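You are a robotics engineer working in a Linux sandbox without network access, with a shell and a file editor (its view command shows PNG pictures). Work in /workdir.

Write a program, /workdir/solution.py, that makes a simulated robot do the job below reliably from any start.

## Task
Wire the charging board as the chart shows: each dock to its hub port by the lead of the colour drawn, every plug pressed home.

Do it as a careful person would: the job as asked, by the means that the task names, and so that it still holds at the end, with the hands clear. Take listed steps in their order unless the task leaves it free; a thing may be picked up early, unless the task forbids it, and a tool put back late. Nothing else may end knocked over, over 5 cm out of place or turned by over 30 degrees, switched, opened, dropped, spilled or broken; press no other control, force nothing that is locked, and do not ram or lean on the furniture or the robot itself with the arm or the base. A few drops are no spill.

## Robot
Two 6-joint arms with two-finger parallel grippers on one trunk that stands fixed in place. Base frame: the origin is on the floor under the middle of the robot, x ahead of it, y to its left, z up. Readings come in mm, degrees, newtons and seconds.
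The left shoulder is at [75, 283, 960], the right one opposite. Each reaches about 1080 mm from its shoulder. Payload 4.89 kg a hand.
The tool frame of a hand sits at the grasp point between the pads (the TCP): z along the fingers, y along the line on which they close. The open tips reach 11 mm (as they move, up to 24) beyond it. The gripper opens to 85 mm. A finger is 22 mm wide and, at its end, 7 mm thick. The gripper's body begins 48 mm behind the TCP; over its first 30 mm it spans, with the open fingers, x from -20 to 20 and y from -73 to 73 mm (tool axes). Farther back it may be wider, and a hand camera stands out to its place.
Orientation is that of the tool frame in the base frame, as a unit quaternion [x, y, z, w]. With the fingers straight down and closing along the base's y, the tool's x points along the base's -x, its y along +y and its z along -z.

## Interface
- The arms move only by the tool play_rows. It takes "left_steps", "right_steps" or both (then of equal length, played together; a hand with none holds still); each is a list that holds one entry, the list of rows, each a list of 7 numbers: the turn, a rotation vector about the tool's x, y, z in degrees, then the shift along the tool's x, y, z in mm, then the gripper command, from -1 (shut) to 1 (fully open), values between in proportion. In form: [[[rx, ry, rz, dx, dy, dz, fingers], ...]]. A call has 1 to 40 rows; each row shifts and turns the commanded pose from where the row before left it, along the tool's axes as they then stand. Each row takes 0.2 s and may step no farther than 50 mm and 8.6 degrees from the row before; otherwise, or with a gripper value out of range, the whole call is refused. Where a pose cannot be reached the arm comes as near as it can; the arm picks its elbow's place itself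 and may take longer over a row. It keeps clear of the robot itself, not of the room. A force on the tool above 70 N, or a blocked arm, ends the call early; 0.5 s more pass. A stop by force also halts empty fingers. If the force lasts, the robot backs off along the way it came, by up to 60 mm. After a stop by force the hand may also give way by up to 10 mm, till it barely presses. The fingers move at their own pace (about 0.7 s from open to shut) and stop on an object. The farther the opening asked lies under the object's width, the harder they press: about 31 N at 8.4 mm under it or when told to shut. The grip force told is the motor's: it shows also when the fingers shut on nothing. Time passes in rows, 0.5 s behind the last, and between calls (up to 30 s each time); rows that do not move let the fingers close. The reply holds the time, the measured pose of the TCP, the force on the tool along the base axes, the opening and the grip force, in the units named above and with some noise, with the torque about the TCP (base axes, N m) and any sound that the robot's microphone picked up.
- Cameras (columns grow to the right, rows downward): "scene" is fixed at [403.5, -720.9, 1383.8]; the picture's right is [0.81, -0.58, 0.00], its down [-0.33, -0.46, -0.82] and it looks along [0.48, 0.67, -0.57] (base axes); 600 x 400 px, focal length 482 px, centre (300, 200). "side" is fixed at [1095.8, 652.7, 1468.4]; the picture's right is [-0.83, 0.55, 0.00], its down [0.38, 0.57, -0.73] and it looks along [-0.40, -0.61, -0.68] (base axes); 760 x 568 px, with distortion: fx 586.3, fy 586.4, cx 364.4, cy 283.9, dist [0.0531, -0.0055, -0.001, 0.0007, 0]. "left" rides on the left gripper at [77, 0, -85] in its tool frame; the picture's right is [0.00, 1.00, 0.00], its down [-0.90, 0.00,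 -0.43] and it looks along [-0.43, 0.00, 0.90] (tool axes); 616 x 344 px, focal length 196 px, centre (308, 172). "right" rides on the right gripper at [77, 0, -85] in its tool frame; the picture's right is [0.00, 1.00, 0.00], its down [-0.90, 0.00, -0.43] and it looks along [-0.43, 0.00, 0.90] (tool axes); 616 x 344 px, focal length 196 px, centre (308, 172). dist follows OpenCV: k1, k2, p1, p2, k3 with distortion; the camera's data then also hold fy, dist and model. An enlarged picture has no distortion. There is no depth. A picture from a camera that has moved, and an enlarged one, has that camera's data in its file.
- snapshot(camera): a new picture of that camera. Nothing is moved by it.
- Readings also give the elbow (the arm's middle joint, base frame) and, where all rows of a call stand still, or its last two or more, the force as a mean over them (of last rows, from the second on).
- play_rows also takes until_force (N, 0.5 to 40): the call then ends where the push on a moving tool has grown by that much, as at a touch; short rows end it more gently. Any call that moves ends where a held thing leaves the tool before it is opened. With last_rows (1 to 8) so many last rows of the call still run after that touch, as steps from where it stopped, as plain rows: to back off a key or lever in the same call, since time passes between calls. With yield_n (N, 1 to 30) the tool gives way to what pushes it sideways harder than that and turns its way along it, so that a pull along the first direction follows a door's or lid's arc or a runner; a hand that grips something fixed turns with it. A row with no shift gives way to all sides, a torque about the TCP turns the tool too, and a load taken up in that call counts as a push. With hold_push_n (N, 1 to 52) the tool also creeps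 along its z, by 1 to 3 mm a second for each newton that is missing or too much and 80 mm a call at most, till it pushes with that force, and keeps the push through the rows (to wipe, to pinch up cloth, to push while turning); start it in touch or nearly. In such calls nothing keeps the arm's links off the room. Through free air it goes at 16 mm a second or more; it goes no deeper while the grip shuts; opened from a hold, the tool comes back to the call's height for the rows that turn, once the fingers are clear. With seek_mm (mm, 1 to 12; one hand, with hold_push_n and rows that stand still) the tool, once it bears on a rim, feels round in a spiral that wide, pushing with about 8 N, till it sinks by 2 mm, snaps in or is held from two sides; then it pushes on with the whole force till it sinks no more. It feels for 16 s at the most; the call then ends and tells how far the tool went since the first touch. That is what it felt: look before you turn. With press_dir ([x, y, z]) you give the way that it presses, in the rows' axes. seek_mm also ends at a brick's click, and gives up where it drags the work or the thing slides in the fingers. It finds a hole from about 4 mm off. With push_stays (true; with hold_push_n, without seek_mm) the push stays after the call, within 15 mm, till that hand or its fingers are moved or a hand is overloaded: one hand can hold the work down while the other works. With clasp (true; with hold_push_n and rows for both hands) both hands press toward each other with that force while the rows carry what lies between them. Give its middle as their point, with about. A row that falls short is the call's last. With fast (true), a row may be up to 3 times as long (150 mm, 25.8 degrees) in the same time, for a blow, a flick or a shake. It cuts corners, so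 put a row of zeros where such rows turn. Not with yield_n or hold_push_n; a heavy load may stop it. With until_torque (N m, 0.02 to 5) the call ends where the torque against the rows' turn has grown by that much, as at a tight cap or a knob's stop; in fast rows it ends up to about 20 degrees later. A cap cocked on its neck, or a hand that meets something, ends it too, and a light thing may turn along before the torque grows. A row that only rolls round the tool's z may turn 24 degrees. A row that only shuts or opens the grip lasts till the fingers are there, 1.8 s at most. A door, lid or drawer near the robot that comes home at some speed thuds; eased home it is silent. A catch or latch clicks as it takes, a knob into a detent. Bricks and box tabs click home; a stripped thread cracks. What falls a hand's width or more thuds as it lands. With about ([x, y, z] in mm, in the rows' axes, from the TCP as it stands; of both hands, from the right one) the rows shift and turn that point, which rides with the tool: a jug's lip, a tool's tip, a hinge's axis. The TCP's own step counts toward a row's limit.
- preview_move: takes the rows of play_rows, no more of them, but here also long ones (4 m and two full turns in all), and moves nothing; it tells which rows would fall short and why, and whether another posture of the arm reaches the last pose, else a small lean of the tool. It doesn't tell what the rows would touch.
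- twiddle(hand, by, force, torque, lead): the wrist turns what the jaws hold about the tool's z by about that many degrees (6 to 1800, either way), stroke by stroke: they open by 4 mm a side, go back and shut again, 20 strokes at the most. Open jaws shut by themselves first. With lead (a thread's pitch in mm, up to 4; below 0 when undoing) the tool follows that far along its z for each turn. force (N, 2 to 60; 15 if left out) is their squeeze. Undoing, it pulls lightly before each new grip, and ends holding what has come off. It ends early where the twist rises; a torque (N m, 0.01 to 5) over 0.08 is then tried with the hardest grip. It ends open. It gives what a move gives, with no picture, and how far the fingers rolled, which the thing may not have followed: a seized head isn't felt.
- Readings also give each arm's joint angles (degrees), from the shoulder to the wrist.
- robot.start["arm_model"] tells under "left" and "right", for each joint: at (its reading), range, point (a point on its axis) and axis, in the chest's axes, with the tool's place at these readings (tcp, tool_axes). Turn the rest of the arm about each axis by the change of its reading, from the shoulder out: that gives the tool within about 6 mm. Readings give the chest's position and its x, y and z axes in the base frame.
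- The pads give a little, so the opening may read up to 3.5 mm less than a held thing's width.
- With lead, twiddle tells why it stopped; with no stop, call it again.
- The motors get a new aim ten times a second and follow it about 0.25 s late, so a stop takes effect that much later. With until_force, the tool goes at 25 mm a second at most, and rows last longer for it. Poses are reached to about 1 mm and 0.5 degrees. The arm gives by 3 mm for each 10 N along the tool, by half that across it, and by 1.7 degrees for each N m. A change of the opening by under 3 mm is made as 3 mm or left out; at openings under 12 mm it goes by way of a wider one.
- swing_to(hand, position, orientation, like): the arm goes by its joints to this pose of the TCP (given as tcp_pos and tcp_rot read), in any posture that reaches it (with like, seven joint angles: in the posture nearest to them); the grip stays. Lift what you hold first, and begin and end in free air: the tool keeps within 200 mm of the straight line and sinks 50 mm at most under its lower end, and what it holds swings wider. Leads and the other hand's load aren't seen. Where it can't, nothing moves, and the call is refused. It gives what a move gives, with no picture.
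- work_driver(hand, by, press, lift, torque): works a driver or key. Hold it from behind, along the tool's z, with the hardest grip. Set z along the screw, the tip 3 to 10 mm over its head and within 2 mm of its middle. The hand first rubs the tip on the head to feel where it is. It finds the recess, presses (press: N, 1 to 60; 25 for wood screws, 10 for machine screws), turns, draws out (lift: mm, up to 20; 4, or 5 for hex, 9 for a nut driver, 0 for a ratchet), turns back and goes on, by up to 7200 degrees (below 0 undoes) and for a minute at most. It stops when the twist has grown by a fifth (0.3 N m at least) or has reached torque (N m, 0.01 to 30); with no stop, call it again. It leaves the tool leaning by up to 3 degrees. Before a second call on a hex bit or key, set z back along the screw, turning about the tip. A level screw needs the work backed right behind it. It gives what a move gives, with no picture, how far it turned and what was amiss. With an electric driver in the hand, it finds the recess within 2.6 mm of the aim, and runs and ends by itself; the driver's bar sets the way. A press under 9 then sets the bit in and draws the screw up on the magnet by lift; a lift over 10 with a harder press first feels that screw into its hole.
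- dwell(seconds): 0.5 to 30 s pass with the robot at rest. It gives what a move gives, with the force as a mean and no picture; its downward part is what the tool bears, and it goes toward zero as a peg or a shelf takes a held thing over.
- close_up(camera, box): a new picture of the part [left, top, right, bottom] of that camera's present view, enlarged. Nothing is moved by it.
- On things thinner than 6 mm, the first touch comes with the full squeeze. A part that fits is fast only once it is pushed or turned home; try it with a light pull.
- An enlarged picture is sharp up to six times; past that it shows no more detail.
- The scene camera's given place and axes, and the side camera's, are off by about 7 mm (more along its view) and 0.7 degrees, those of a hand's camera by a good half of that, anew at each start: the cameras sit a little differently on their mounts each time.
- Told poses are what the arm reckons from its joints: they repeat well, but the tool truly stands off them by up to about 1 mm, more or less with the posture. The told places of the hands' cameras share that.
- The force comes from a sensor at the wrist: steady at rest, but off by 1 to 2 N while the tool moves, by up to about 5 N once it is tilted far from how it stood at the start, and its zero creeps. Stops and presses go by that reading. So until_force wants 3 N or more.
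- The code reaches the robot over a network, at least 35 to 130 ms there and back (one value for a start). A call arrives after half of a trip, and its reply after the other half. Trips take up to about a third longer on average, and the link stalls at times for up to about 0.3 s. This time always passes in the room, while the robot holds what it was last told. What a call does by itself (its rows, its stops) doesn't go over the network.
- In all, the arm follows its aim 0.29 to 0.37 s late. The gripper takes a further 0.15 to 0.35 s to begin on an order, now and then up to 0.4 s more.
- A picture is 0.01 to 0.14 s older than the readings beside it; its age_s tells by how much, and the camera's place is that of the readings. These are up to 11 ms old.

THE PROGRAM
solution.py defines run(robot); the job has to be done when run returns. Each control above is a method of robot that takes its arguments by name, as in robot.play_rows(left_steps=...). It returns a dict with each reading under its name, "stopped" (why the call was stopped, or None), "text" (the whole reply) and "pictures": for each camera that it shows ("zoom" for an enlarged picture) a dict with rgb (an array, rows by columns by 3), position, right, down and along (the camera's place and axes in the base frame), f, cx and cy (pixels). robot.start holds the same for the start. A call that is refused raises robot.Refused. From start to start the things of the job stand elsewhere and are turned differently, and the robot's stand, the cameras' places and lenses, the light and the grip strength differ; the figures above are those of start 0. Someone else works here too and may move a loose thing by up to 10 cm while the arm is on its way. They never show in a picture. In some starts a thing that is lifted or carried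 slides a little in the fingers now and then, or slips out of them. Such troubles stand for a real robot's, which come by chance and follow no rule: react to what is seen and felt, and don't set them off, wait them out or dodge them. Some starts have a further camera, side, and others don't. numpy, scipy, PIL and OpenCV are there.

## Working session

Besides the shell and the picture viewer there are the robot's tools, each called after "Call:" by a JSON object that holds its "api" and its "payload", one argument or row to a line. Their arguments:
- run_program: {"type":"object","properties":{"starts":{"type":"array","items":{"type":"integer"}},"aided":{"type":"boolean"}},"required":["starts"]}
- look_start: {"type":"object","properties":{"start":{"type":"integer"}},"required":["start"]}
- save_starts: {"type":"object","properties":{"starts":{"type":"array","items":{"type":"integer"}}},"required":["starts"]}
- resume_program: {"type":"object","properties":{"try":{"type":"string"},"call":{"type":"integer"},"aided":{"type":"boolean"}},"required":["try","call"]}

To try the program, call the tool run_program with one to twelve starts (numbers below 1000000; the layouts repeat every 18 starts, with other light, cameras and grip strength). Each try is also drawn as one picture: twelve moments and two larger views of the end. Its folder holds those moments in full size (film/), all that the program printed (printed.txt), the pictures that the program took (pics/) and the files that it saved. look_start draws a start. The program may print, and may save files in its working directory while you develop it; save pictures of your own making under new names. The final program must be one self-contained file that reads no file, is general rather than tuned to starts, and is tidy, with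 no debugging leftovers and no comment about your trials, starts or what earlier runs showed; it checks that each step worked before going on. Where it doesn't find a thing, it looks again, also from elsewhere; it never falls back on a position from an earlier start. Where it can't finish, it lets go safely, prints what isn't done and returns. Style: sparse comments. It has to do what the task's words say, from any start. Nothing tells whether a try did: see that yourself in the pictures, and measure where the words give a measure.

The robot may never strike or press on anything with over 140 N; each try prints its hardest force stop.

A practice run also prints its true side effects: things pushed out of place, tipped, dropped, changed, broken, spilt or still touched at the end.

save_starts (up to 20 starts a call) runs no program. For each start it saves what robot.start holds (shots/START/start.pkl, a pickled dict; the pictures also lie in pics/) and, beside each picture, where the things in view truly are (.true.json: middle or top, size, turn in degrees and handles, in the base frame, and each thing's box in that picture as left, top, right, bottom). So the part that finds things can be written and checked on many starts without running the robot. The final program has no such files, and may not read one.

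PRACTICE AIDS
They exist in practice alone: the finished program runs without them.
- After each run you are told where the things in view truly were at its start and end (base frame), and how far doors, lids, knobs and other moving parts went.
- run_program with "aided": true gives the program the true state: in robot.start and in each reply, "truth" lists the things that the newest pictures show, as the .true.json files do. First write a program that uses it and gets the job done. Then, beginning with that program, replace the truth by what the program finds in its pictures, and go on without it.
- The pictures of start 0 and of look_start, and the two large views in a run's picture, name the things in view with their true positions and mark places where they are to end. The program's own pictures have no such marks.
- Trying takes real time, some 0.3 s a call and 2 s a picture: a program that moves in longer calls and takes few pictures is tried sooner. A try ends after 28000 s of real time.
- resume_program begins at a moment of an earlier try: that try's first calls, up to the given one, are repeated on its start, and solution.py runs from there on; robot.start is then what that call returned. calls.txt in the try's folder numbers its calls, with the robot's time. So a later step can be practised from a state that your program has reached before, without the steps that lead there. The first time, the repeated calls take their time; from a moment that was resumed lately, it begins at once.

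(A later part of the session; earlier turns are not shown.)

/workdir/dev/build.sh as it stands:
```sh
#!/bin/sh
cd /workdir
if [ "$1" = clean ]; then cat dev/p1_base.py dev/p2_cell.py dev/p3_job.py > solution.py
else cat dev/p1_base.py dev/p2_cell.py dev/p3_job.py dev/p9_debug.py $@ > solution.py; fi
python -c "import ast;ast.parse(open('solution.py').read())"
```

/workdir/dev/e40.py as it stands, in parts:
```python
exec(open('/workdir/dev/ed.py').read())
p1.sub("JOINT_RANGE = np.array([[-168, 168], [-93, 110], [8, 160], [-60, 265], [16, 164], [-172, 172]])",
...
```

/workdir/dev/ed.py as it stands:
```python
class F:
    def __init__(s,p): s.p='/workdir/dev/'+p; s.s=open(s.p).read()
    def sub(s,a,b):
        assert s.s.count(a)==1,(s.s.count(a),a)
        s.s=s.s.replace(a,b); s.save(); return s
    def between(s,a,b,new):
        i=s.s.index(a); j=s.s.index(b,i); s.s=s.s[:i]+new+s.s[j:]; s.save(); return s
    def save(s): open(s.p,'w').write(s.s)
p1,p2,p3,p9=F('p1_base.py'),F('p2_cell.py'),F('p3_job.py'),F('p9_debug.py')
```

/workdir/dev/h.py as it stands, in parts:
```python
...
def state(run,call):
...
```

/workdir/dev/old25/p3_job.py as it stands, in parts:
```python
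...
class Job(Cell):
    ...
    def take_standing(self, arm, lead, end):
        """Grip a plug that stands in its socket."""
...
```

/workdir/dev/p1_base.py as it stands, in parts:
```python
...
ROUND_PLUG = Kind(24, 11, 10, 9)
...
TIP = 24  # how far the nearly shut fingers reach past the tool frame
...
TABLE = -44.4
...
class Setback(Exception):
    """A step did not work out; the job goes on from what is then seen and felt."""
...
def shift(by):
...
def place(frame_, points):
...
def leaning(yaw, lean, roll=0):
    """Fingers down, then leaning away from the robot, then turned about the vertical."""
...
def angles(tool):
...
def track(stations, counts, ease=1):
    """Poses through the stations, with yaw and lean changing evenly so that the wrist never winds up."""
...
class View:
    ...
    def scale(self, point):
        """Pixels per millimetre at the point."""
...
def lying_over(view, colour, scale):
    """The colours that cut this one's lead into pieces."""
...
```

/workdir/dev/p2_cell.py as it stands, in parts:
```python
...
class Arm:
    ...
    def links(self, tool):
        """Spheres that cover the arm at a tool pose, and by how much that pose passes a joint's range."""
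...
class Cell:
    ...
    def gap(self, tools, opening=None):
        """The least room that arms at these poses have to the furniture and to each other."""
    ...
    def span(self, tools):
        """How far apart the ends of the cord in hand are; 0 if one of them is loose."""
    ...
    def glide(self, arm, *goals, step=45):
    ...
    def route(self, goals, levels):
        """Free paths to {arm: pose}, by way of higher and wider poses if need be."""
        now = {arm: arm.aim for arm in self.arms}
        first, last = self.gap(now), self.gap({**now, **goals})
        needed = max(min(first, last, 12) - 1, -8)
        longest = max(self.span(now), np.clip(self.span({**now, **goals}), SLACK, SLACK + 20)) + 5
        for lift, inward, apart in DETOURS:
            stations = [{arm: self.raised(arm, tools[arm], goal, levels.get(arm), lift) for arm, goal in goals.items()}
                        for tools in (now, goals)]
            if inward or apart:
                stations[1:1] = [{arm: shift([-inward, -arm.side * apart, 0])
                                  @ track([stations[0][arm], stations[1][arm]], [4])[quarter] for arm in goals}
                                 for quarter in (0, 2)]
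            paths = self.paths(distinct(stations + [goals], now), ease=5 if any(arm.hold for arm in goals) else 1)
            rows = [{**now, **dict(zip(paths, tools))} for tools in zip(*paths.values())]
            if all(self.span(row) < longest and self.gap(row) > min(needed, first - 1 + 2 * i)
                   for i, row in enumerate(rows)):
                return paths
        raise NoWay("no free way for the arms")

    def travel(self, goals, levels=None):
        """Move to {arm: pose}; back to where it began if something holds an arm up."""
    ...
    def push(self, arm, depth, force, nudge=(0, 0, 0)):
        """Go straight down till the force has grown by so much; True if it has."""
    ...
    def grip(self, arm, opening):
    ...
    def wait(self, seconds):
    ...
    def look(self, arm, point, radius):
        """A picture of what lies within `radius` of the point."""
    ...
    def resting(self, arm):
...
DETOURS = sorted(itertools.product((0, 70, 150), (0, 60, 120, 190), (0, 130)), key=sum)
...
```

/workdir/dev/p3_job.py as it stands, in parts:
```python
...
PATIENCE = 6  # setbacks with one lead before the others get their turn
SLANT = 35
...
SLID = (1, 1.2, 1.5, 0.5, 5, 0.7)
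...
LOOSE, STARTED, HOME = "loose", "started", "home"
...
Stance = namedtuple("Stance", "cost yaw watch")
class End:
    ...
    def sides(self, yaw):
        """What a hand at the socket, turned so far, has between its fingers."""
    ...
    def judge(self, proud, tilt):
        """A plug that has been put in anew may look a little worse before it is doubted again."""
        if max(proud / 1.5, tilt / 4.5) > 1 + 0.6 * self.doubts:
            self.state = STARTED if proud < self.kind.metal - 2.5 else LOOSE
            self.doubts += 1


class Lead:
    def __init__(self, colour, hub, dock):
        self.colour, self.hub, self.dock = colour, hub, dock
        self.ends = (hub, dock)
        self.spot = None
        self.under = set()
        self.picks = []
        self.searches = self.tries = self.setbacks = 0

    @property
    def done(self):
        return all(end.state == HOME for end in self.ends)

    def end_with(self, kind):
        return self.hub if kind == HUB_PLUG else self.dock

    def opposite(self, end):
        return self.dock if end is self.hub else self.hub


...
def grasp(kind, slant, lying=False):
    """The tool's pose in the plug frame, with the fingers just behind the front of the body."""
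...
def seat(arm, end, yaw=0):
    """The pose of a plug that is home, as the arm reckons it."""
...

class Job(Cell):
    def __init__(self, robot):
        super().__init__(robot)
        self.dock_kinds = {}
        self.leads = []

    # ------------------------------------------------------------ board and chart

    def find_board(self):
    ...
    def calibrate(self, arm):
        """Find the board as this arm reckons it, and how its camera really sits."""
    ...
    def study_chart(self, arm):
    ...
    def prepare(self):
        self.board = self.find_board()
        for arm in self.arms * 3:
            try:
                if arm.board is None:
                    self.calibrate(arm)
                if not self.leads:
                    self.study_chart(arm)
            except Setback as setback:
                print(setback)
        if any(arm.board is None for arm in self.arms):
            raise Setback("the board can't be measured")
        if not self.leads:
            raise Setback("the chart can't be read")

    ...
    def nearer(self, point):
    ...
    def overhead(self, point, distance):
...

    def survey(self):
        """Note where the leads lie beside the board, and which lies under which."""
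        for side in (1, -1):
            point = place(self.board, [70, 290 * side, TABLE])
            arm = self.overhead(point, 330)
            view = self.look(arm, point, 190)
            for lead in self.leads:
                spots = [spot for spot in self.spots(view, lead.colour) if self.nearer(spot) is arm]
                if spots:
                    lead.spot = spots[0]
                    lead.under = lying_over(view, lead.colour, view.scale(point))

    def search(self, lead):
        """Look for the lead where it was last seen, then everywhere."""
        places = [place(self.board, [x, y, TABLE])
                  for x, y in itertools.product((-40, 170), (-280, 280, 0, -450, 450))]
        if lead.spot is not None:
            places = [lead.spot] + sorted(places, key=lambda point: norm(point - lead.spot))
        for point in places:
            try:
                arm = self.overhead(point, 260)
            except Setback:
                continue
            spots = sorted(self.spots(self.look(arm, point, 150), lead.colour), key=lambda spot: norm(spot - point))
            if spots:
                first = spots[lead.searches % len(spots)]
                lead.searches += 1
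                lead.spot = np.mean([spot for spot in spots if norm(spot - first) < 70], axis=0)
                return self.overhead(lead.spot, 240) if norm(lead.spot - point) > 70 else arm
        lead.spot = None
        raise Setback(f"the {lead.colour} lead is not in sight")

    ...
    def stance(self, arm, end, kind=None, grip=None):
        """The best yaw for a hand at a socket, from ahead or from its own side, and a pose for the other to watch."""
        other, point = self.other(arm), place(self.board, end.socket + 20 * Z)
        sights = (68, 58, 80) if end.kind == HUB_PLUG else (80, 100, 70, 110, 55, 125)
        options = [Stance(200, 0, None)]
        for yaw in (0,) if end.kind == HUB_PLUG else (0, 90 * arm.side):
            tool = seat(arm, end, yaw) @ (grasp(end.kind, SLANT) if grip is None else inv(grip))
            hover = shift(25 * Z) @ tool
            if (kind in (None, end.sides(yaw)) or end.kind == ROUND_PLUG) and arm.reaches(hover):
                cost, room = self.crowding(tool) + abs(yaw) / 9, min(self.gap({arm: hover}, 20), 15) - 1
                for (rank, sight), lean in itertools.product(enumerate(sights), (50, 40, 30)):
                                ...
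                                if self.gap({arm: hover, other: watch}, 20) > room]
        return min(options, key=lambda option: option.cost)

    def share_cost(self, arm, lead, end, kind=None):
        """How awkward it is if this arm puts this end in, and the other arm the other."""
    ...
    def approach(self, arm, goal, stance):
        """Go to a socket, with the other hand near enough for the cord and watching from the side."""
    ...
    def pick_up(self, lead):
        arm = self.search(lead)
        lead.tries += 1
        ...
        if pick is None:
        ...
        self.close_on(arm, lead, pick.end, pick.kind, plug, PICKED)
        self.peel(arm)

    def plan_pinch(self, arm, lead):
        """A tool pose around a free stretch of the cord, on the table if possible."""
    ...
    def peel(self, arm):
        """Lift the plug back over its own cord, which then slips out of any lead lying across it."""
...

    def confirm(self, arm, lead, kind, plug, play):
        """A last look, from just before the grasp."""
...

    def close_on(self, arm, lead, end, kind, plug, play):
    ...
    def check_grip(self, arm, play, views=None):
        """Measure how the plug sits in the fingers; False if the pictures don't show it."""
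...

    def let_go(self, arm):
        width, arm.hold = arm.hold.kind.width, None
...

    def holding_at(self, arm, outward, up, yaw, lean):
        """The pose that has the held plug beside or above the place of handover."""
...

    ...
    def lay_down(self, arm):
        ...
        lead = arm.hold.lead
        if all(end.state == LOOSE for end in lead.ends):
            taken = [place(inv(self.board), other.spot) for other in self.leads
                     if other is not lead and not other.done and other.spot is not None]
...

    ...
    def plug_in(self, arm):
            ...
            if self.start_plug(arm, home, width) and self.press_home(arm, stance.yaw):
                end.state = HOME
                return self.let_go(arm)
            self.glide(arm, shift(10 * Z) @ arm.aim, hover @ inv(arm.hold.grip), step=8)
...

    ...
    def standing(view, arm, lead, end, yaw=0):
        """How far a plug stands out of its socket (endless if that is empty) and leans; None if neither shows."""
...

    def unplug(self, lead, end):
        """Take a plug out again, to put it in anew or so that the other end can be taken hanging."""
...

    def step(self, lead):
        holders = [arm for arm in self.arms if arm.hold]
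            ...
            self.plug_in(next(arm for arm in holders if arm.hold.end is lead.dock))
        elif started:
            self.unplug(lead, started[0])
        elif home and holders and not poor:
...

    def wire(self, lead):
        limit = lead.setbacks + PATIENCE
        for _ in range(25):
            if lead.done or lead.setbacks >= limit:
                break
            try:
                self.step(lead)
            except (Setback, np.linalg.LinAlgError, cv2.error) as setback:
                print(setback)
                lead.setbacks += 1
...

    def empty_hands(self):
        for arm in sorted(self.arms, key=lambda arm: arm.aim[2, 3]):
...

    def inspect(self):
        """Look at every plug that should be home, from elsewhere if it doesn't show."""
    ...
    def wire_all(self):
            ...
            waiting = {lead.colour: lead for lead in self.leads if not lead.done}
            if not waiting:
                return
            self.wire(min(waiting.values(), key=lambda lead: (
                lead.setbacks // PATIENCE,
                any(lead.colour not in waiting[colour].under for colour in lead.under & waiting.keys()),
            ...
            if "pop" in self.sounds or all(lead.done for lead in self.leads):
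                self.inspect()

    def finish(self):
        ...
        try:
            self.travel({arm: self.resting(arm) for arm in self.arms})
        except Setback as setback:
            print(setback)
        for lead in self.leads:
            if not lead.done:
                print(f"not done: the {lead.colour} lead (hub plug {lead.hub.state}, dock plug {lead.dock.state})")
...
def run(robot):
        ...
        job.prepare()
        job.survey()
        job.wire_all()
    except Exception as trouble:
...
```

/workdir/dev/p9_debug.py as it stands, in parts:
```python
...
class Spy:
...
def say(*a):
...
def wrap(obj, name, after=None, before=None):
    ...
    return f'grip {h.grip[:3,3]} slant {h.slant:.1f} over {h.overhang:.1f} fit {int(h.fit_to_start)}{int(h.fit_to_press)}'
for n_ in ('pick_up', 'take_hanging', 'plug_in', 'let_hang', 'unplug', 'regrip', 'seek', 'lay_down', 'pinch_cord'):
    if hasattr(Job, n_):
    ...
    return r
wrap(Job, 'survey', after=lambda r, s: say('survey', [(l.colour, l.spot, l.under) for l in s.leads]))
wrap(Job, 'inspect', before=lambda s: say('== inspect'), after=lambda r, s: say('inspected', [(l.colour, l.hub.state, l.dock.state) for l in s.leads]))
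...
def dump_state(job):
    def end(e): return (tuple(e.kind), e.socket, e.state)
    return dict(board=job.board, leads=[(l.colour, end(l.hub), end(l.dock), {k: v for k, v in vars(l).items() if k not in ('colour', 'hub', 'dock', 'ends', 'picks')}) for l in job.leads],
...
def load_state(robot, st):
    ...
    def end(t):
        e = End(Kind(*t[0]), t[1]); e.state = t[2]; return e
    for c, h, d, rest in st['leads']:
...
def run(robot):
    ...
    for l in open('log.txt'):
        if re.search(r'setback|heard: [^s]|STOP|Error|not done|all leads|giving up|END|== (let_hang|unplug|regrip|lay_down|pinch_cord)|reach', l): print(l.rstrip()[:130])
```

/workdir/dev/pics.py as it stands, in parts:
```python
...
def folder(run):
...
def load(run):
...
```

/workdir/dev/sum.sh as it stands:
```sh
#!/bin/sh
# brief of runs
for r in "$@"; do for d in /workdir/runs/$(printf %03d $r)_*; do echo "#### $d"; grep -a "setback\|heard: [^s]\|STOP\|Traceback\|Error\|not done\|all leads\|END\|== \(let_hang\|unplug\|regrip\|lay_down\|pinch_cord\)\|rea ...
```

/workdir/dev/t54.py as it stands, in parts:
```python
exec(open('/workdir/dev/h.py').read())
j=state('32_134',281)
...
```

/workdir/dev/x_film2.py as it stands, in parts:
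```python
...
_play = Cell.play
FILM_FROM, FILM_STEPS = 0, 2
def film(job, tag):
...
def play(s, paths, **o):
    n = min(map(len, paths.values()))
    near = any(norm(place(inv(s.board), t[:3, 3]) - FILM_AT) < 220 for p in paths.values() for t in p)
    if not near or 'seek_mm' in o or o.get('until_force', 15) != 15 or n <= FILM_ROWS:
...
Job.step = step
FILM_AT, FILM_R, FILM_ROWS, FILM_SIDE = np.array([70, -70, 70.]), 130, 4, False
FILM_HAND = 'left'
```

```bash
cd /workdir; cat > dev/t55.py <<'E'
import re,glob,sys,numpy as np
rows=[]
for r in sys.argv[1:]:
  for d in sorted(glob.glob(f'/workdir/runs/{int(r):03d}_*')):
    t=open(d+'/log.txt').read(); ins=False
    for l in t.split('\n'):
        if '== inspect' in l: ins=True
        if 'inspected' in l: ins=False
        m=re.search(r'proud (\w+) \[(.*?)\] (None|\[(.*?)\])',l)
        if m and ins:
            s=np.array(m.group(2).split(),float); k='hub' if s[0]==0 else 'round' if abs(s[1])==80 else 'flat'
            v=np.array(m.group(4).split(),float) if m.group(4) else np.array([np.nan,np.nan])
            rows.append((k,d[-12:],m.group(1),*v))
for k in('hub','flat','round'):
    R=[r for r in rows if r[0]==k]; a=np.array([r[3:] for r in R])
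    print(k,len(R),'none',np.isnan(a[:,0]).sum(),'proud',np.nanpercentile(a[:,0],[0,5,50,95,99]).round(2),'tilt',np.nanpercentile(a[:,1],[50,90,95,99]).round(2))
    print('  ',[(r[1],r[2],float(r[3]),float(r[4])) for r in R if r[3]>0.9 or r[4]>2.3])
E
python dev/t55.py 31 32
```

```text
hub 124 none 0 proud [-0.64 -0.45  0.14  0.84  1.53] tilt [0.34 0.79 0.94 1.33]
   [('032_start116', 'green', 1.63, 12.32), ('032_start134', 'green', inf, 0.0), ('032_start212', 'red', 1.19, 0.04), ('032_start212', 'green', 0.97, 1.11), ('032_start212', 'orange', 1.0, 0.23), ('032_start212', 'purple', 1.01, 0.45)]
flat 78 none 5 proud [-1.26 -0.96 -0.24  0.46  0.85] tilt [0.25 0.69 1.27 4.22]
   [('031_start114', 'purple', -0.25, 3.11), ('032_start121', 'blue', 1.13, 3.95), ('032_start158', 'blue', 0.74, 4.91)]
round 51 none 1 proud [-0.97 -0.79 -0.12  0.61   nan] tilt [0.36 1.68 2.39 2.9 ]
   [('031_start109', 'orange', -0.33, 3.15), ('031_start113', 'orange', 0.14, 2.63), ('032_start116', 'green', 2.46, 2.38), ('032_start116', 'green', 0.14, 2.39), ('032_start134', 'green', inf, 0.0)]
numpy/lib/_function_base_impl.py:4674: RuntimeWarning: invalid value encountered in subtract
  subtract(b, diff_b_a * (1 - t), out=lerp_interpolation, where=t >= 0.5,
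```

```bash
cd /workdir; cp dev/p3_job.py dev/p3_before34.txt; cat > dev/e41.py <<'E'
exec(open('/workdir/dev/ed.py').read())
p3.sub('''        """A plug that has been put in anew may look a little worse before it is doubted again."""
        if max(proud / 1.5, tilt / 4.5) > 1 + 0.6 * self.doubts:''','''        """A plug that has been seen to again may look a little worse before it is doubted again."""
        if max(proud / 1.5, tilt / (4.5 if self.kind == ROUND_PLUG else 3)) > 1 + 0.5 * self.doubts:''')
p3.sub("options = [Stance(200, 0, None)]","options = []")
p3.sub("return min(options, key=lambda option: option.cost)","return min(options, key=lambda option: option.cost, default=Stance(400, 0, None))")
p3.between("    def survey(self):","    def search(self, lead):",'''    def survey(self, leads):
        """Note where the leads lie beside the board, and which lies under which."""
        for side in (1, -1):
            point = place(self.board, [70, 290 * side, TABLE])
            if sum(lead.spot is None or self.nearer(lead.spot) is self.nearer(point) for lead in leads) < 2:
                continue
            arm = self.overhead(point, 330)
            view = self.look(arm, point, 190)
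            for lead in leads:
                spots = [spot for spot in self.spots(view, lead.colour) if self.nearer(spot) is arm]
                if spots:
                    lead.spot = spots[0]
                    lead.under = lying_over(view, lead.colour, view.scale(point))

''')
p3.sub('''        self.peel(arm)
''','''        self.peel(arm)
        self.hoist(arm)
''')
p3.sub('''    def confirm(self, arm''','''    def hoist(self, arm):
        """Lift the lead clear far from the table's edge, since it may drag another one to that place."""
        other, y = self.other(arm), (arm.aim - self.board)[1, 3]
        hand = leaning(-90 * arm.side, SLANT - 90) @ shift(-arm.hold.grip[:3, 3])
        for x in (120, 80, 40, 0):
            goal = shift(place(self.board, [x, np.sign(y) * max(abs(y), min(1.5 * abs(y), 330)), TABLE + 400])) @ hand
            if all(self.gap({arm: tool, other: other.aim}) > 3 for tool in track([arm.aim, goal], [12])):
                self.glide(arm, goal, step=30)
                return self.wait(1)

    def confirm(self, arm''')
p3.between("    def let_go(self, arm):","    def holding_at(",'''    def let_go(self, arm, rising=False):
        """Open and draw back; rising with level fingers slips them out of a loop that has sagged onto them."""
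        width, arm.hold = arm.hold.kind.width, None
        self.grip(arm, width + 13)
        other, back = self.other(arm), arm.aim @ shift(-30 * Z)
        level = shift(place(back, TIP * Z) + 50 * Z) @ leaning(*angles(back) + [0, 25, 0]) @ shift(-TIP * Z)
        way = [back, level, level @ shift(-50 * Z)]
        if not (rising and all(self.gap({arm: tool, other: other.aim}) > 3 for tool in track(way, [4, 2]))):
            way = [arm.aim @ shift(-90 * Z)]
        self.glide(arm, *way, step=30)

''')
p3.sub('''                end.state = HOME
                return self.let_go(arm)''','''                end.state = HOME
                return self.let_go(arm, rising=end is hold.lead.dock)''')
p3.between("    def unplug(self, lead, end):","    def step(self, lead):",'''    def take_standing(self, arm, lead, end, stance):
        kind, home = end.sides(stance.yaw), seat(arm, end, stance.yaw)
        arm.spread = kind.width + 13
        self.approach(arm, home @ grasp(kind, SLANT) @ shift(-35 * Z), stance)
        proud, _ = self.standing(self.look(arm, home[:3, 3], 32), arm, lead, end, stance.yaw) or (0, 0)
        if proud > kind.metal:
            end.state = LOOSE
            raise Setback(f"the {lead.colour} plug is not in its socket")
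        plug = shift(max(proud, 0) * Z) @ home
        self.glide(arm, plug @ grasp(kind, SLANT), step=12)
        self.close_on(arm, lead, end, kind, plug, SLID)

    def press_again(self, lead, end):
        """Set a plug upright in its socket and press it down."""
        arm = min(self.arms, key=lambda arm: self.stance(arm, end).cost)
        self.take_standing(arm, lead, end, self.stance(arm, end)._replace(watch=self.resting(self.other(arm))))
        self.push(arm, 15, 22)
        end.state = HOME
        self.let_go(arm, rising=end is lead.dock)

    def unplug(self, lead, end):
        """Take a plug out again, to put it in anew or so that the other end can be taken hanging."""
        arm = min((arm for arm in self.arms if not arm.hold), key=lambda arm: self.share_cost(arm, lead, end))
        self.take_standing(arm, lead, end, self.stance(arm, end))
        end.state = LOOSE
        lead.setbacks += 1
        self.glide(arm, shift(18 * Z) @ arm.aim, step=5)
        self.sounds.discard("pop")
        self.check_grip(arm, (4, *SLID[1:]))

''')
p3.sub('''        elif started:
''','''        elif started and started[0].doubts == 1 and len(started + home) == 2:
            self.press_again(lead, started[0])
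        elif started:
''')
p3.between("    def wire(self, lead):","    def empty_hands(self):",'''    def wire(self, lead):
        limit = lead.setbacks + PATIENCE
        for _ in range(25):
            if lead.done or lead.setbacks >= limit:
                break
            lead.setbacks += not attempt(self.step, lead)
        self.empty_hands()

''')
p3.sub('''            if not waiting:
                return
''','''            if not waiting:
                return
            attempt(self.survey, [lead for lead in waiting.values() if lead.loose])
''')
p3.sub('''                self.inspect()
''','''                attempt(self.inspect) or attempt(self.inspect)
''')
p3.sub('''    def end_with(self, kind):''','''    @property
    def loose(self):
        return all(end.state == LOOSE for end in self.ends)

    def end_with(self, kind):''')
p3.sub('''        if all(end.state == LOOSE for end in lead.ends):
            taken''','''        if lead.loose:
            taken''')
p3.sub('''class Job(Cell):''','''def attempt(action, *arguments):
    try:
        action(*arguments)
    except (Setback, np.linalg.LinAlgError, cv2.error) as setback:
        print(setback)
        return False
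    return True


class Job(Cell):''')
p3.sub('''            try:
                if arm.board is None:
                    self.calibrate(arm)
                if not self.leads:
                    self.study_chart(arm)
            except Setback as setback:
                print(setback)
''','''            if (arm.board is not None or attempt(self.calibrate, arm)) and not self.leads:
                attempt(self.study_chart, arm)
''')
p3.sub('''        try:
            self.travel({arm: self.resting(arm) for arm in self.arms})
        except Setback as setback:
            print(setback)
''','''        attempt(self.travel, {arm: self.resting(arm) for arm in self.arms})
''')
p3.sub("        job.survey()\n","")
p9.sub("wrap(Job, 'survey', after=lambda r, s: say('survey', [(l.colour, l.spot, l.under) for l in s.leads]))","wrap(Job, 'survey', after=lambda r, s, ls: say('survey', [(l.colour, l.spot, l.under) for l in ls]))")
p9.sub("'lay_down', 'pinch_cord'):","'lay_down', 'pinch_cord', 'press_again'):")
p9.sub("lay_down|pinch_cord)","lay_down|pinch_cord|press_again)")
p9.sub("def end(e): return (tuple(e.kind), e.socket, e.state)","def end(e): return (tuple(e.kind), e.socket, e.state, e.doubts)")
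p9.sub("e.state = t[2]; return e","e.state = t[2]; e.doubts = t[3] if len(t) > 3 else int(t[2] == STARTED); return e")
E
python dev/e41.py; sed -i 's/lay_down\\|pinch_cord/lay_down\\|pinch_cord\\|press_again/' dev/sum.sh; dev/build.sh; python dev/t54.py
```

```text
right [ 689.28   -5.7  1010.6 ] [-22.52  25.74  -8.39] [ 0.66  0.48 20.97] 35.350008176395605 -29.69351068793584
left [ 683.63  -46.57 1308.61] [ 90. -55.   0.] [-4.1   1.18 25.37] 35.06242116076144 -20.721157980422618
gap 29.577043887017624 135.2180310874736 span 281.32964600355234 189.91505010697134
[array([ 689.14,   -6.63, 1010.89]), array([ 683.49,  -45.11, 1306.08])] [array([-21.88,  25.83,  -8.31]), array([ 88.71, -54.14,   0.  ])] 30.8 278 [np.float64(-29.8), np.float64(-21.2)]
[array([ 688.86,   -8.49, 1011.47]), array([ 683.21,  -42.19, 1301.  ])] [array([-20.59,  26.01,  -8.15]), array([ 86.14, -52.43,   0.  ])] 30.2 272 [np.float64(-30.0), np.float64(-22.3)]
[array([ 688.44,  -11.28, 1012.35]), array([ 682.79,  -37.8 , 1293.38])] [array([-18.66,  26.27,  -7.91]), array([ 82.29, -49.86,   0.  ])] 22.3 263 [np.float64(-30.4), np.float64(-24.3)]
[array([ 687.89,  -15.01, 1013.51]), array([ 682.23,  -31.96, 1283.23])] [array([-16.09,  26.63,  -7.59]), array([ 77.14, -46.43,   0.  ])] 14.5 251 [np.float64(-31.1), np.float64(-26.7)]
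[array([ 687.19,  -19.66, 1014.97]), array([ 681.54,  -24.65, 1270.54])] [array([-12.88,  27.07,  -7.19]), array([ 70.71, -42.14,   0.  ])] 11.0 238 [np.float64(-32.1), np.float64(-15.9)]
[array([ 686.5 ,  -24.32, 1016.43]), array([ 680.84,  -17.35, 1257.85])] [array([-9.66, 27.51, -6.79]), array([ 64.29, -37.86,   0.  ])] 11.9 224 [np.float64(-33.3), np.float64(-1.4)]
[array([ 685.8 ,  -28.97, 1017.89]), array([ 680.14,  -10.04, 1245.16])] [array([-6.45, 27.95, -6.39]), array([ 57.86, -33.57,   0.  ])] -18.0 212 [np.float64(-34.7), np.float64(8.0)]
[array([ 685.1 ,  -33.63, 1019.35]), array([ 679.44,   -2.74, 1232.47])] [array([-3.23, 28.39, -5.99]), array([ 51.43, -29.29,   0.  ])] -18.0 200 [np.float64(-36.3), np.float64(8.0)]
[array([ 684.41,  -38.28, 1020.8 ]), array([ 678.74,    4.57, 1219.78])] [array([-0.02, 28.83, -5.59]), array([ 45., -25.,   0.])] -18.0 190 [np.float64(-38.1), np.float64(8.0)]
[array([ 683.71,  -42.94, 1022.26]), array([ 678.04,   11.87, 1207.08])] [array([ 3.2 , 29.27, -5.19]), array([ 38.57, -20.71,   0.  ])] -18.0 180 [np.float64(-40.0), np.float64(8.0)]
[array([ 683.02,  -47.6 , 1023.72]), array([ 677.34,   19.18, 1194.39])] [array([ 6.42, 29.71, -4.79]), array([ 32.14, -16.43,   0.  ])] -15.6 172 [np.float64(-42.1), np.float64(5.6)]
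[array([ 682.32,  -52.25, 1025.18]), array([ 676.64,   26.48, 1181.7 ])] [array([ 9.63, 30.15, -4.39]), array([ 25.71, -12.14,   0.  ])] 6.7 165 [np.float64(-44.4), np.float64(-13.2)]
[array([ 681.63,  -56.91, 1026.64]), array([ 675.95,   33.79, 1169.01])] [array([12.85, 30.59, -3.99]), array([19.29, -7.86,  0.  ])] 7.9 160 [np.float64(-46.8), np.float64(-24.2)]
[array([ 680.93,  -61.56, 1028.1 ]), array([ 675.25,   41.09, 1156.32])] [array([16.06, 31.03, -3.59]), array([12.86, -3.57,  0.  ])] 19.9 156 [np.float64(-49.3), np.float64(-33.9)]
[array([ 680.24,  -66.22, 1029.55]), array([ 674.55,   48.4 , 1143.63])] [array([19.28, 31.47, -3.19]), array([6.43, 0.71, 0.  ])] 39.7 153 [np.float64(-51.9), np.float64(-43.0)]
[array([ 679.54,  -70.87, 1031.01]), array([ 673.85,   55.7 , 1130.94])] [array([22.49, 31.91, -2.8 ]), array([-0.,  5.,  0.])] 43.9 152 [np.float64(-54.7), np.float64(-51.6)]
[array([ 678.85,  -75.53, 1032.47]), array([ 673.15,   63.01, 1118.25])] [array([25.71, 32.36, -2.4 ]), array([-6.43,  9.29,  0.  ])] 50.1 153 [np.float64(-57.5), np.float64(-52.8)]
[array([ 678.15,  -80.18, 1033.93]), array([ 672.45,   70.31, 1105.56])] [array([28.92, 32.8 , -2.  ]), array([-12.86,  13.57,   0.  ])] 57.7 156 [np.float64(-56.7), np.float64(-53.5)]
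[array([ 677.45,  -84.84, 1035.39]), array([ 671.75,   77.62, 1092.86])] [array([32.14, 33.24, -1.6 ]), array([-19.29,  17.86,   0.  ])] 67.8 160 [np.float64(-56.0), np.float64(-55.4)]
[array([ 676.76,  -89.49, 1036.85]), array([ 671.06,   84.92, 1080.17])] [array([35.35, 33.68, -1.2 ]), array([-25.71,  22.14,   0.  ])] 76.2 165 [np.float64(-55.4), np.float64(-58.5)]
[array([ 676.06,  -94.15, 1038.3 ]), array([ 670.36,   92.23, 1067.48])] [array([38.57, 34.12, -0.8 ]), array([-32.14,  26.43,   0.  ])] 89.6 172 [np.float64(-54.9), np.float64(-62.7)]
[array([ 675.51,  -97.87, 1039.47]), array([ 669.8 ,   98.07, 1057.33])] [array([41.14, 34.47, -0.48]), array([-37.29,  29.86,   0.  ])] 105.5 179 [np.float64(-54.7), np.float64(-58.6)]
[array([ 675.09, -100.67, 1040.35]), array([ 669.38,  102.45, 1049.71])] [array([43.07, 34.74, -0.24]), array([-41.14,  32.43,   0.  ])] 119.7 184 [np.float64(-54.6), np.float64(-55.9)]
[array([ 674.81, -102.53, 1040.93]), array([ 669.1 ,  105.37, 1044.64])] [array([44.36, 34.91, -0.08]), array([-43.71,  34.14,   0.  ])] 129.9 188 [np.float64(-54.5), np.float64(-54.3)]
[array([ 674.67, -103.46, 1041.22]), array([ 668.96,  106.84, 1042.1 ])] [array([45., 35.,  0.]), array([-45.,  35.,   0.])] 135.2 190 [np.float64(-54.3), np.float64(-53.5)]
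```

```bash
cd /workdir; cat > dev/e42.py <<'E'
exec(open('/workdir/dev/ed.py').read())
p2.sub('''        needed = max(min(first, last, 12) - 1, -8)
''','')
p2.sub('''        for lift, inward, apart in DETOURS:
''','''        for room, (lift, inward, apart) in itertools.product((12, 2), DETOURS):
            needed = max(min(first, last, room) - 1, -8)
''')
E
python dev/e42.py; cat > dev/t56.py <<'E'
exec(open('/workdir/dev/h.py').read())
j=state('32_134',281)
goals={arm: j.holding_at(arm, 95, 40, 45, SLANT) for arm in j.arms}
t=time.time()
paths=j.route(goals,{}); print(time.time()-t)
for tools in zip(*paths.values()):
    row=dict(zip(paths,tools)); print([t[:3,3] for t in tools],[angles(t) for t in tools],round(j.gap(row),1),round(j.span(row)),[round(a.links(t)[1],1) for a,t in row.items()])
E
python dev/t56.py | cut -c1-170 | awk 'NR%2==1'
```

```text
0.8720841407775879
[array([ 682.91,   -8.14, 1011.36]), array([ 677.26,  -42.73, 1301.95])] [array([-20.84,  25.98,  -8.18]), array([ 86.62, -52.75,   0.  ])] 31.1 273 [np.float64(-29.9), n
[array([ 668.06,  -13.84, 1013.15]), array([ 662.41,  -33.78, 1286.4 ])] [array([-16.9 ,  26.52,  -7.69]), array([ 78.75, -47.5 ,   0.  ])] 16.5 255 [np.float64(-30.7), n
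[array([ 646.84,  -21.99, 1015.7 ]), array([ 641.19,  -21.  , 1264.19])] [array([-11.27,  27.29,  -6.99]), array([ 67.5, -40. ,   0. ])] 11.7 231 [np.float64(-32.2), np.f
[array([ 631.59,  -30.36, 1018.32]), array([ 625.93,   -7.87, 1241.38])] [array([-5.49, 28.08, -6.27]), array([ 55.94, -32.3 ,   0.  ])] 9.1 208 [np.float64(-34.3), np.fl
[array([ 624.3 ,  -39.03, 1021.04]), array([ 618.63,    5.73, 1217.76])] [array([ 0.5 , 28.9 , -5.53]), array([ 43.98, -24.32,   0.  ])] 12.3 188 [np.float64(-37.3), np.f
[array([ 622.97,  -47.91, 1023.82]), array([ 617.3 ,   19.67, 1193.53])] [array([ 6.63, 29.74, -4.76]), array([ 31.7 , -16.14,   0.  ])] 14.0 172 [np.float64(-41.1), np.f
[array([ 621.64,  -56.8 , 1026.6 ]), array([ 615.96,   33.62, 1169.3 ])] [array([12.77, 30.58, -4.  ]), array([19.43, -7.95,  0.  ])] 7.8 160 [np.float64(-45.5), np.float
[array([ 620.32,  -65.69, 1029.39]), array([ 614.63,   47.57, 1145.07])] [array([18.91, 31.42, -3.24]), array([7.16, 0.23, 0.  ])] 38.5 153 [np.float64(-50.5), np.float64
[array([ 621.  ,  -74.5 , 1032.15]), array([ 615.31,   61.4 , 1121.04])] [array([25.  , 32.26, -2.48]), array([-5.01,  8.34,  0.  ])] 49.0 153 [np.float64(-49.7), np.floa
[array([ 629.73,  -83.02, 1034.82]), array([ 624.03,   74.76, 1097.83])] [array([30.88, 33.06, -1.75]), array([-16.77,  16.18,   0.  ])] 63.7 158 [np.float64(-49.4), np.f
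[array([ 646.5 ,  -91.24, 1037.39]), array([ 640.79,   87.66, 1075.41])] [array([36.56, 33.84, -1.05]), array([-28.13,  23.75,   0.  ])] 80.2 168 [np.float64(-50.8), np.f
[array([ 663.4 ,  -98.57, 1039.69]), array([ 657.69,   99.17, 1055.43])] [array([41.62, 34.54, -0.42]), array([-38.25,  30.5 ,   0.  ])] 108.9 180 [np.float64(-52.9), np.
[array([ 672.79, -102.65, 1040.96]), array([ 667.08,  105.56, 1044.32])] [array([44.44, 34.92, -0.07]), array([-43.88,  34.25,   0.  ])] 130.6 188 [np.float64(-54.2), np.
```

```bash
cd /workdir; python - <<'E'
import pickle,sys
sys.path.insert(0,'dev')
from pics import folder
for r in ('32_116','32_121','32_158'):
    print(r,list(pickle.load(open(folder(r)+'/log.pkl','rb'))['states']))
E
grep -a "==" runs/032_start121/log.txt | head -20; grep -a "==" runs/032_start116/log.txt | tail -16; python dev/resume.py 32_116 277
```

```text
32_116 [22, 34, 45, 55, 64, 75, 87, 98, 108, 135, 147, 158, 168, 177, 189, 200, 210, 219, 238, 249, 260, 269, 277, 284, 291, 301, 310]
32_121 [22, 34, 45, 55, 64, 76, 87, 97, 106, 118, 129, 139, 148, 160, 171, 182, 191, 203, 214, 224, 233]
32_158 [22, 34, 45, 56, 65, 77, 88, 98, 107, 119, 130, 140, 149, 161, 172, 182, 199, 212, 224, 234, 243, 251]
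[22 53s] == pick_up  blue
[34 73s] == take_hanging right blue
[45 96s] == plug_in left blue
[55 131s] == plug_in right blue
[64 144s] == pick_up  orange
[76 166s] == take_hanging left orange
[87 190s] == plug_in right orange
[97 228s] == plug_in left orange
[106 241s] == pick_up  green
[118 260s] == take_hanging left green
[129 284s] == plug_in left green
[139 324s] == plug_in right green
[148 337s] == pick_up  red
[160 360s] == take_hanging right red
[171 383s] == plug_in left red
[178 422s] == seek left red
[182 434s] == plug_in right red
[191 447s] == pick_up  purple
[203 473s] == take_hanging left purple
[214 497s] == plug_in right purple
[168 374s] == plug_in left green
[177 388s] == pick_up  red
[189 410s] == take_hanging right red
[200 433s] == plug_in left red
[210 477s] == plug_in right red
[219 490s] == pick_up  purple
[238 522s] == take_hanging left purple
[249 548s] == plug_in right purple
[256 585s] == seek right purple
[260 597s] == plug_in left purple
[269 611s] == inspect
[277 622s] == unplug  green
[284 632s] == unplug  green
[291 642s] == plug_in left green
[301 685s] == plug_in right green
[310 698s] == inspect
```

Call:
{"api": "resume_program", "payload": {
  "try": "032_start116",
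  "call": 277
}}

```text
start 116: the program ran to its end; ended at 663 s after 26 calls; force stops 0; side effects: none; picture: runs/034_start116/film.png
truly, at the start (base frame, mm): red lead middle [679.0, -324.0, 742.0]; red plug middle [659.0, -227.0, 744.0], turned 0.0 degrees; red plug middle [701.0, -231.0, 744.0], turned -1.0 degrees; green lead middle [612.0, 347.0, 742.0]; green plug middle [566.0, 260.0, 744.0], turned 164.0 degrees; green plug middle [606.0, 248.0, 745.0], turned 164.0 degrees; blue lead middle [757.0, -371.0, 742.0]; blue plug middle [762.0, -273.0, 744.0], turned -13.0 degrees; blue plug middle [797.0, -285.0, 744.0], turned -15.0 degrees; orange lead middle [816.0, 405.0, 743.0]; orange plug middle [843.0, 307.0, 744.0], turned -158.0 degrees; orange plug middle [860.0, 326.0, 745.0], turned -165.0 degrees; purple lead middle [769.0, 409.0, 743.0]; purple plug middle [719.0, 332.0, 744.0], turned 169.0 degrees; purple plug middle [763.0, 306.0, 744.0], turned 166.0 degrees
truly, at the end (base frame, mm): red lead middle [717.0, 135.0, 806.0]; red plug middle [664.0, 82.0, 796.0], turned 90.0 degrees; red plug middle [765.0, 200.0, 796.0], turned 90.0 degrees; green lead middle [734.0, 179.0, 841.0]; green plug middle [665.0, 124.0, 796.0], turned 90.0 degrees; green plug middle [765.0, 120.0, 796.0], turned -91.0 degrees; blue lead middle [748.0, -44.0, 835.0]; blue plug middle [664.0, -44.0, 796.0], turned 90.0 degrees; blue plug middle [765.0, 40.0, 796.0], turned -89.0 degrees; orange lead middle [736.0, 27.0, 843.0]; orange plug middle [665.0, 40.0, 796.0], turned -90.0 degrees; orange plug middle [765.0, -40.0, 796.0], turned 90.0 degrees; purple lead middle [736.0, -39.0, 864.0]; purple plug middle [664.0, -2.0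, 796.0], turned -90.0 degrees; purple plug middle [765.0, -120.0, 796.0], turned -90.0 degrees
[277 622s] == press_again  green
[285 634s] == press_again  green
all leads are home
[303 663s] END pics 9 cpu 2
```

```bash
cd /workdir; cat runs/034_start116/log.txt | cut -c1-190; python dev/resume.py 32_158 251
```

```text
[277 622s] survey []
[277 622s] == press_again  green
[277 622s]   stance left cost 109 yaw 0 watch [-0. -0.  0.]
[279 626s]   fit 1 green 17 moved [-1.85 -3.32 -0.58 -4.36 -2.56 11.18] score 0.96 cov 1.00
[279 626s]   proud green [ 0. 84.  0.] [ 2.09 11.08]
[282 629s]   fit 1 green 17 moved [-0.47 -0.39 -0.49 -0.    0.5   0.04] score 0.68 cov 0.98
[282 629s]    left open 16.8 42.0 grip [ 3.91  0.39 18.02] slant 34.2 over -3.1 fit 11
[283 631s]   push 22 True nudge 0 tool [657.7 123.9 813.5] err [ 1.11 -0.22  0.  ] F [-1.0, -1.0, 0.3] tip [ 0.89  0.13 -8.58]
[285 634s] == press_again  green
[285 634s]   stance left cost 146 yaw -90 watch [-0. -0.  0.]
[287 639s]   fit 1 green 10 moved [-2.19 -0.15 -0.02  0.49 -0.1  -0.15] score 0.42 cov 0.97
[287 639s]   proud green [101.  80.   0.] [2.19 0.15]
[290 642s]   fit 1 green 10 moved [ 0.  0.  0.  0.  0. -0.] score 0.00 cov 0.42
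[290 642s]    left open 10.1 41.4 grip [ 3.47 -0.   17.59] slant 34.9 over -2.4 fit 00
[291 644s]   push 22 True nudge 0 tool [765.7 127.6 811.7] err [ 0.36 -0.45  0.  ] F [-4.9, 1.0, 0.9] tip [ 0.06 -0.15 -9.76]
[293 648s] == inspect
[295 652s]   fit 1 red 13 moved [ 0.27 -0.12 -0.09 -0.01 -0.46  0.09] score 0.77 cov 1.00
[295 652s]   proud red [101. 160.   0.] [-0.27  0.09]
[295 652s]   fit 1 green 11 moved [ 0.   -0.29 -0.08  0.62 -0.38  1.89] score 0.65 cov 1.00
[295 652s]   proud green [101.  80.   0.] [0.01 1.9 ]
[297 655s]   fit 1 red 17 moved [ 0.76 -0.45 -0.09 -0.03 -0.45  0.78] score 0.88 cov 1.00
[297 655s]   proud red [ 0. 42.  0.] [-0.76  0.78]
[297 655s]   fit 1 green 17 moved [ 0.47 -0.05 -0.35 -0.45 -1.68  0.19] score 0.78 cov 1.00
[297 655s]   proud green [ 0. 84.  0.] [-0.47  0.18]
[297 655s]   fit 1 orange 17 moved [ 0.23 -0.16  0.12  0.27  0.59 -0.24] score 0.81 cov 1.00
[297 655s]   proud orange [0. 0. 0.] [-0.23  0.24]
[297 655s]   fit 1 purple 17 moved [ 0.58 -0.16 -0.21  0.06 -0.98 -0.5 ] score 0.86 cov 1.00
[297 655s]   proud purple [  0. -42.   0.] [-0.57  0.5 ]
[299 658s]   fit 1 blue 17 moved [-0.75 -0.41 -0.14  0.37 -0.66  0.71] score 0.86 cov 1.00
[299 658s]   proud blue [  0. -84.   0.] [0.75 0.71]
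[301 660s]   fit 1 orange 11 moved [-0.26  0.05 -0.14  0.2  -0.69 -0.51] score 0.72 cov 1.00
[301 660s]   proud orange [101. -80.   0.] [0.26 0.51]
[301 660s]   fit 1 blue 13 moved [ 0.16  0.06 -0.01 -0.14 -0.05  0.3 ] score 0.71 cov 0.99
[301 660s]   proud blue [101.   0.   0.] [-0.16  0.3 ]
[301 660s]   fit 1 purple 13 moved [ 0.18 -0.32 -0.04 -0.   -0.17  0.23] score 0.71 cov 1.00
[301 660s]   proud purple [ 101. -160.    0.] [-0.18  0.23]
[301 660s] inspected [('red', 'home', 'home'), ('orange', 'home', 'home'), ('green', 'home', 'home'), ('blue', 'home', 'home'), ('purple', 'home', 'home')]
all leads are home
[303 663s] END pics 9 cpu 2
```

Call:
{"api": "resume_program", "payload": {
  "try": "032_start158",
  "call": 251
}}

```text
start 158: the program ran to its end; ended at 660 s after 18 calls; force stops 0; side effects: none; picture: runs/035_start158/film.png
truly, at the start (base frame, mm): red lead middle [517.0, -296.0, 742.0]; red plug middle [544.0, -203.0, 744.0], turned -29.0 degrees; red plug middle [581.0, -223.0, 744.0], turned -29.0 degrees; green lead middle [466.0, 479.0, 743.0]; green plug middle [480.0, 383.0, 745.0], turned -161.0 degrees; green plug middle [512.0, 392.0, 745.0], turned -163.0 degrees; blue lead middle [820.0, -256.0, 742.0]; blue plug middle [765.0, -176.0, 744.0], turned 22.0 degrees; blue plug middle [804.0, -160.0, 744.0], turned 22.0 degrees; orange lead middle [699.0, 497.0, 742.0]; orange plug middle [733.0, 406.0, 744.0], turned -147.0 degrees; orange plug middle [768.0, 428.0, 745.0], turned -147.0 degrees; purple lead middle [493.0, 419.0, 743.0]; purple plug middle [534.0, 332.0, 744.0], turned -148.0 degrees; purple plug middle [567.0, 355.0, 744.0], turned -143.0 degrees
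truly, at the end (base frame, mm): red lead middle [655.0, 178.0, 829.0]; red plug middle [614.0, 132.0, 796.0], turned 89.0 degrees; red plug middle [715.0, 250.0, 796.0], turned 90.0 degrees; green lead middle [674.0, 127.0, 855.0]; green plug middle [614.0, 174.0, 796.0], turned -90.0 degrees; green plug middle [715.0, 170.0, 796.0], turned -1.0 degrees; blue lead middle [696.0, 3.0, 830.0]; blue plug middle [614.0, 6.0, 796.0], turned 90.0 degrees; blue plug middle [715.0, 89.0, 797.0], turned -90.0 degrees; orange lead middle [686.0, 84.0, 821.0]; orange plug middle [614.0, 90.0, 796.0], turned 91.0 degrees; orange plug middle [715.0, 10.0, 796.0], turned -1.0 degrees; purple lead middle [692.0, 16.0, 848.0]; purple plug middle [614.0, 48.0, 796.0], turned -90.0 degrees; purple plug middle [715.0, -70.0, 796.0], turned -90.0 degrees
[251 629s] == press_again  blue
all leads are home
[269 660s] END pics 7 cpu 2
```

```bash
cd /workdir; cat runs/035_start158/log.txt | cut -c1-190 | grep -a "blue\|push\|stance\|open"; python dev/pics.py 35_158 3 0.6 0-30
```

```text
[251 629s] == press_again  blue
[251 629s]   stance right cost 203 yaw 90 watch [-0. -0.  0.]
[253 634s]   fit 1 blue 8 moved [-0.07  0.15  0.01 -0.15  0.04 -0.6 ] score 0.64 cov 1.00
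[253 634s]   proud blue [101.   0.   0.] [0.07 0.6 ]
[256 638s]   fit 1 blue 8 moved [ 0.06 -0.24  0.07  0.   -0.02 -0.01] score 0.32 cov 0.97
[256 638s]    right open 8.3 22.7 grip [ 4.19 -0.   20.17] slant 35.0 over -4.0 fit 00
[257 640s]   push 22 True nudge 0 tool [715.1  81.6 814.2] err [ 0.18 -0.27  0.  ] F [1.2, 0.4, 1.7] tip [ 0.18  0.15 -7.52]
[265 654s]   fit 1 blue 17 moved [ 0.23  0.01 -0.08 -0.09 -0.4   0.22] score 0.91 cov 1.00
[265 654s]   proud blue [  0. -84.   0.] [-0.23  0.22]
[267 656s]   fit 1 blue 13 moved [ 0.01  0.98 -0.1   0.11 -0.44 -2.99] score 0.54 cov 0.96
[267 656s]   proud blue [101.   0.   0.] [0.01 2.99]
[267 656s] inspected [('red', 'home', 'home'), ('orange', 'home', 'home'), ('green', 'home', 'home'), ('blue', 'home', 'home'), ('purple', 'home', 'home')]Traceback (most recent call last):
  File "/workdir/dev/pics.py", line 18, in <module>
    cv2.imwrite('/workdir/v/m.png',np.vstack([np.hstack(ims[i:i+cols]) for i in range(0,len(ims),cols)]))
                                   ~~~~~~~~~^^^^^^^^^^^^^^^^^^^^^^^^^^^^^^^^^^^^^^^^^^^^^^^^^^^^^^^^^^^^
    return _nx.concatenate(arrs, 0, dtype=dtype, casting=casting)
           ~~~~~~~~~~~~~~~^^^^^^^^^^^^^^^^^^^^^^^^^^^^^^^^^^^^^^^
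ValueError: need at least one array to concatenate
```

View /workdir/v/m.png

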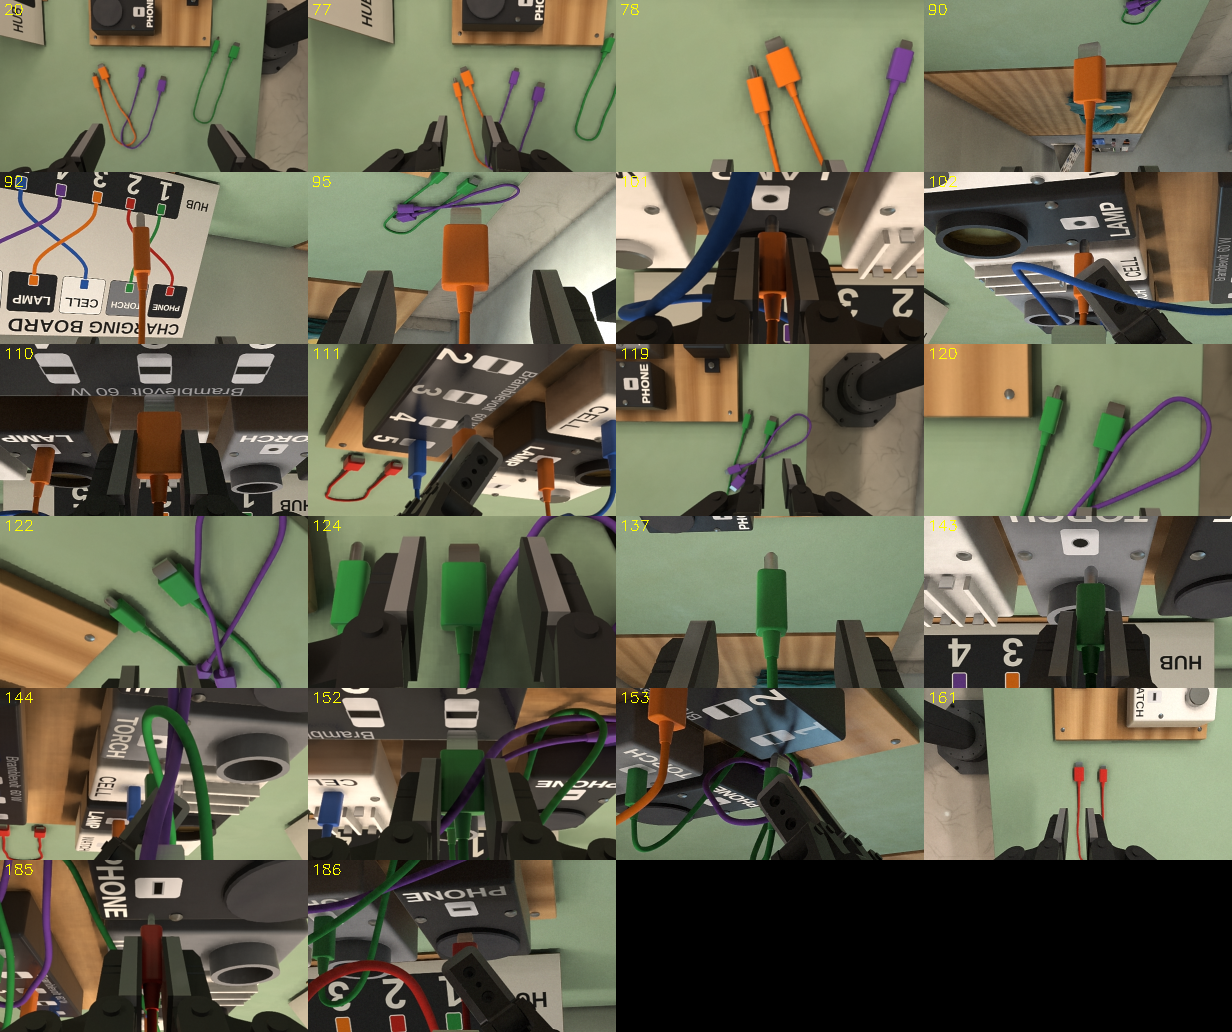

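```bash
cd /workdir; python dev/pics.py 35_158 3 0.7 251-269
```

```text
(no output)
```

View /workdir/v/m.png

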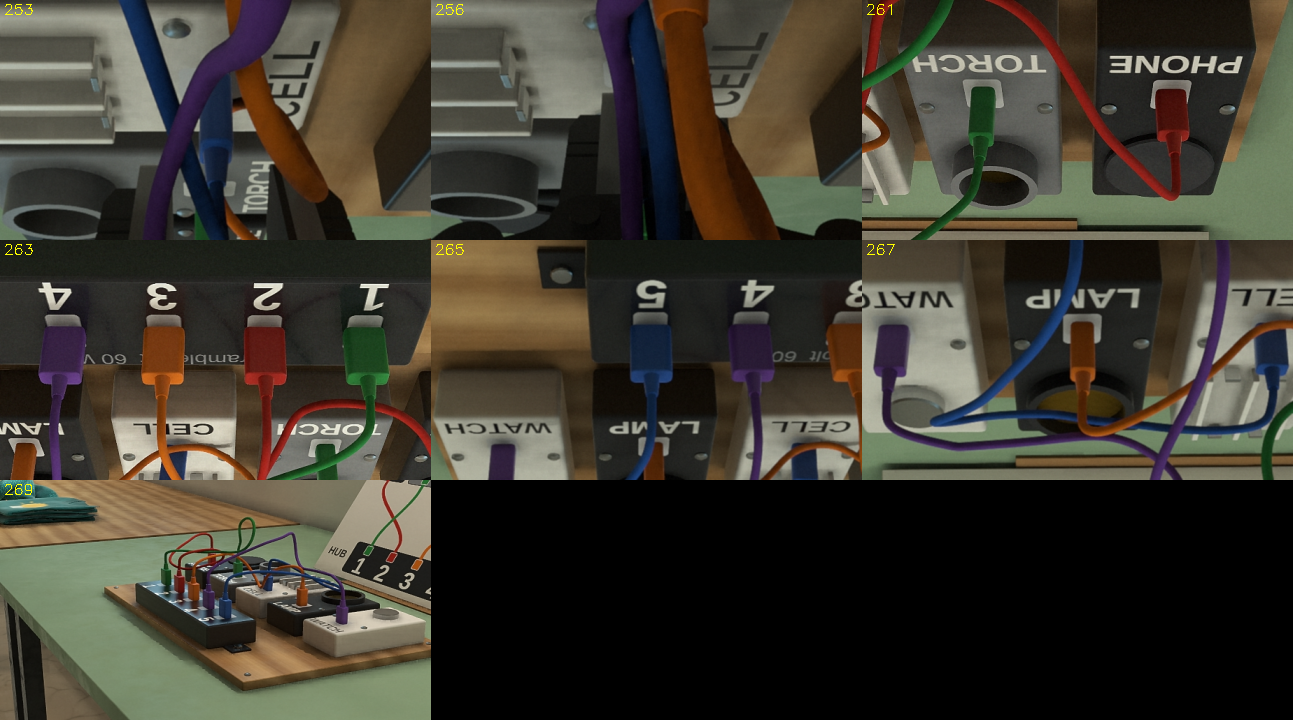

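```bash
cd /workdir; sed -i 's/FILM_FROM, FILM_STEPS = 0, 2/FILM_FROM, FILM_STEPS = 0, 1/; s/130, 4, False/130, 2, False/' dev/x_film2.py; python - <<'E'
s=open('/workdir/dev/x_film2.py').read()
s=s.replace("    near = any(","    near = getattr(s, 'filming', False) and any(")
s+='''
_lg = Job.let_go
def let_go(s, arm, rising=False):
    s.filming = True; film(s, 'before'); _lg(s, arm, rising); s.filming = False
Job.let_go = let_go
'''
open('/workdir/dev/x_film3.py','w').write(s)
E
python dev/resume.py 32_158 88 dev/x_film3.py
```

```text
(no output)
```

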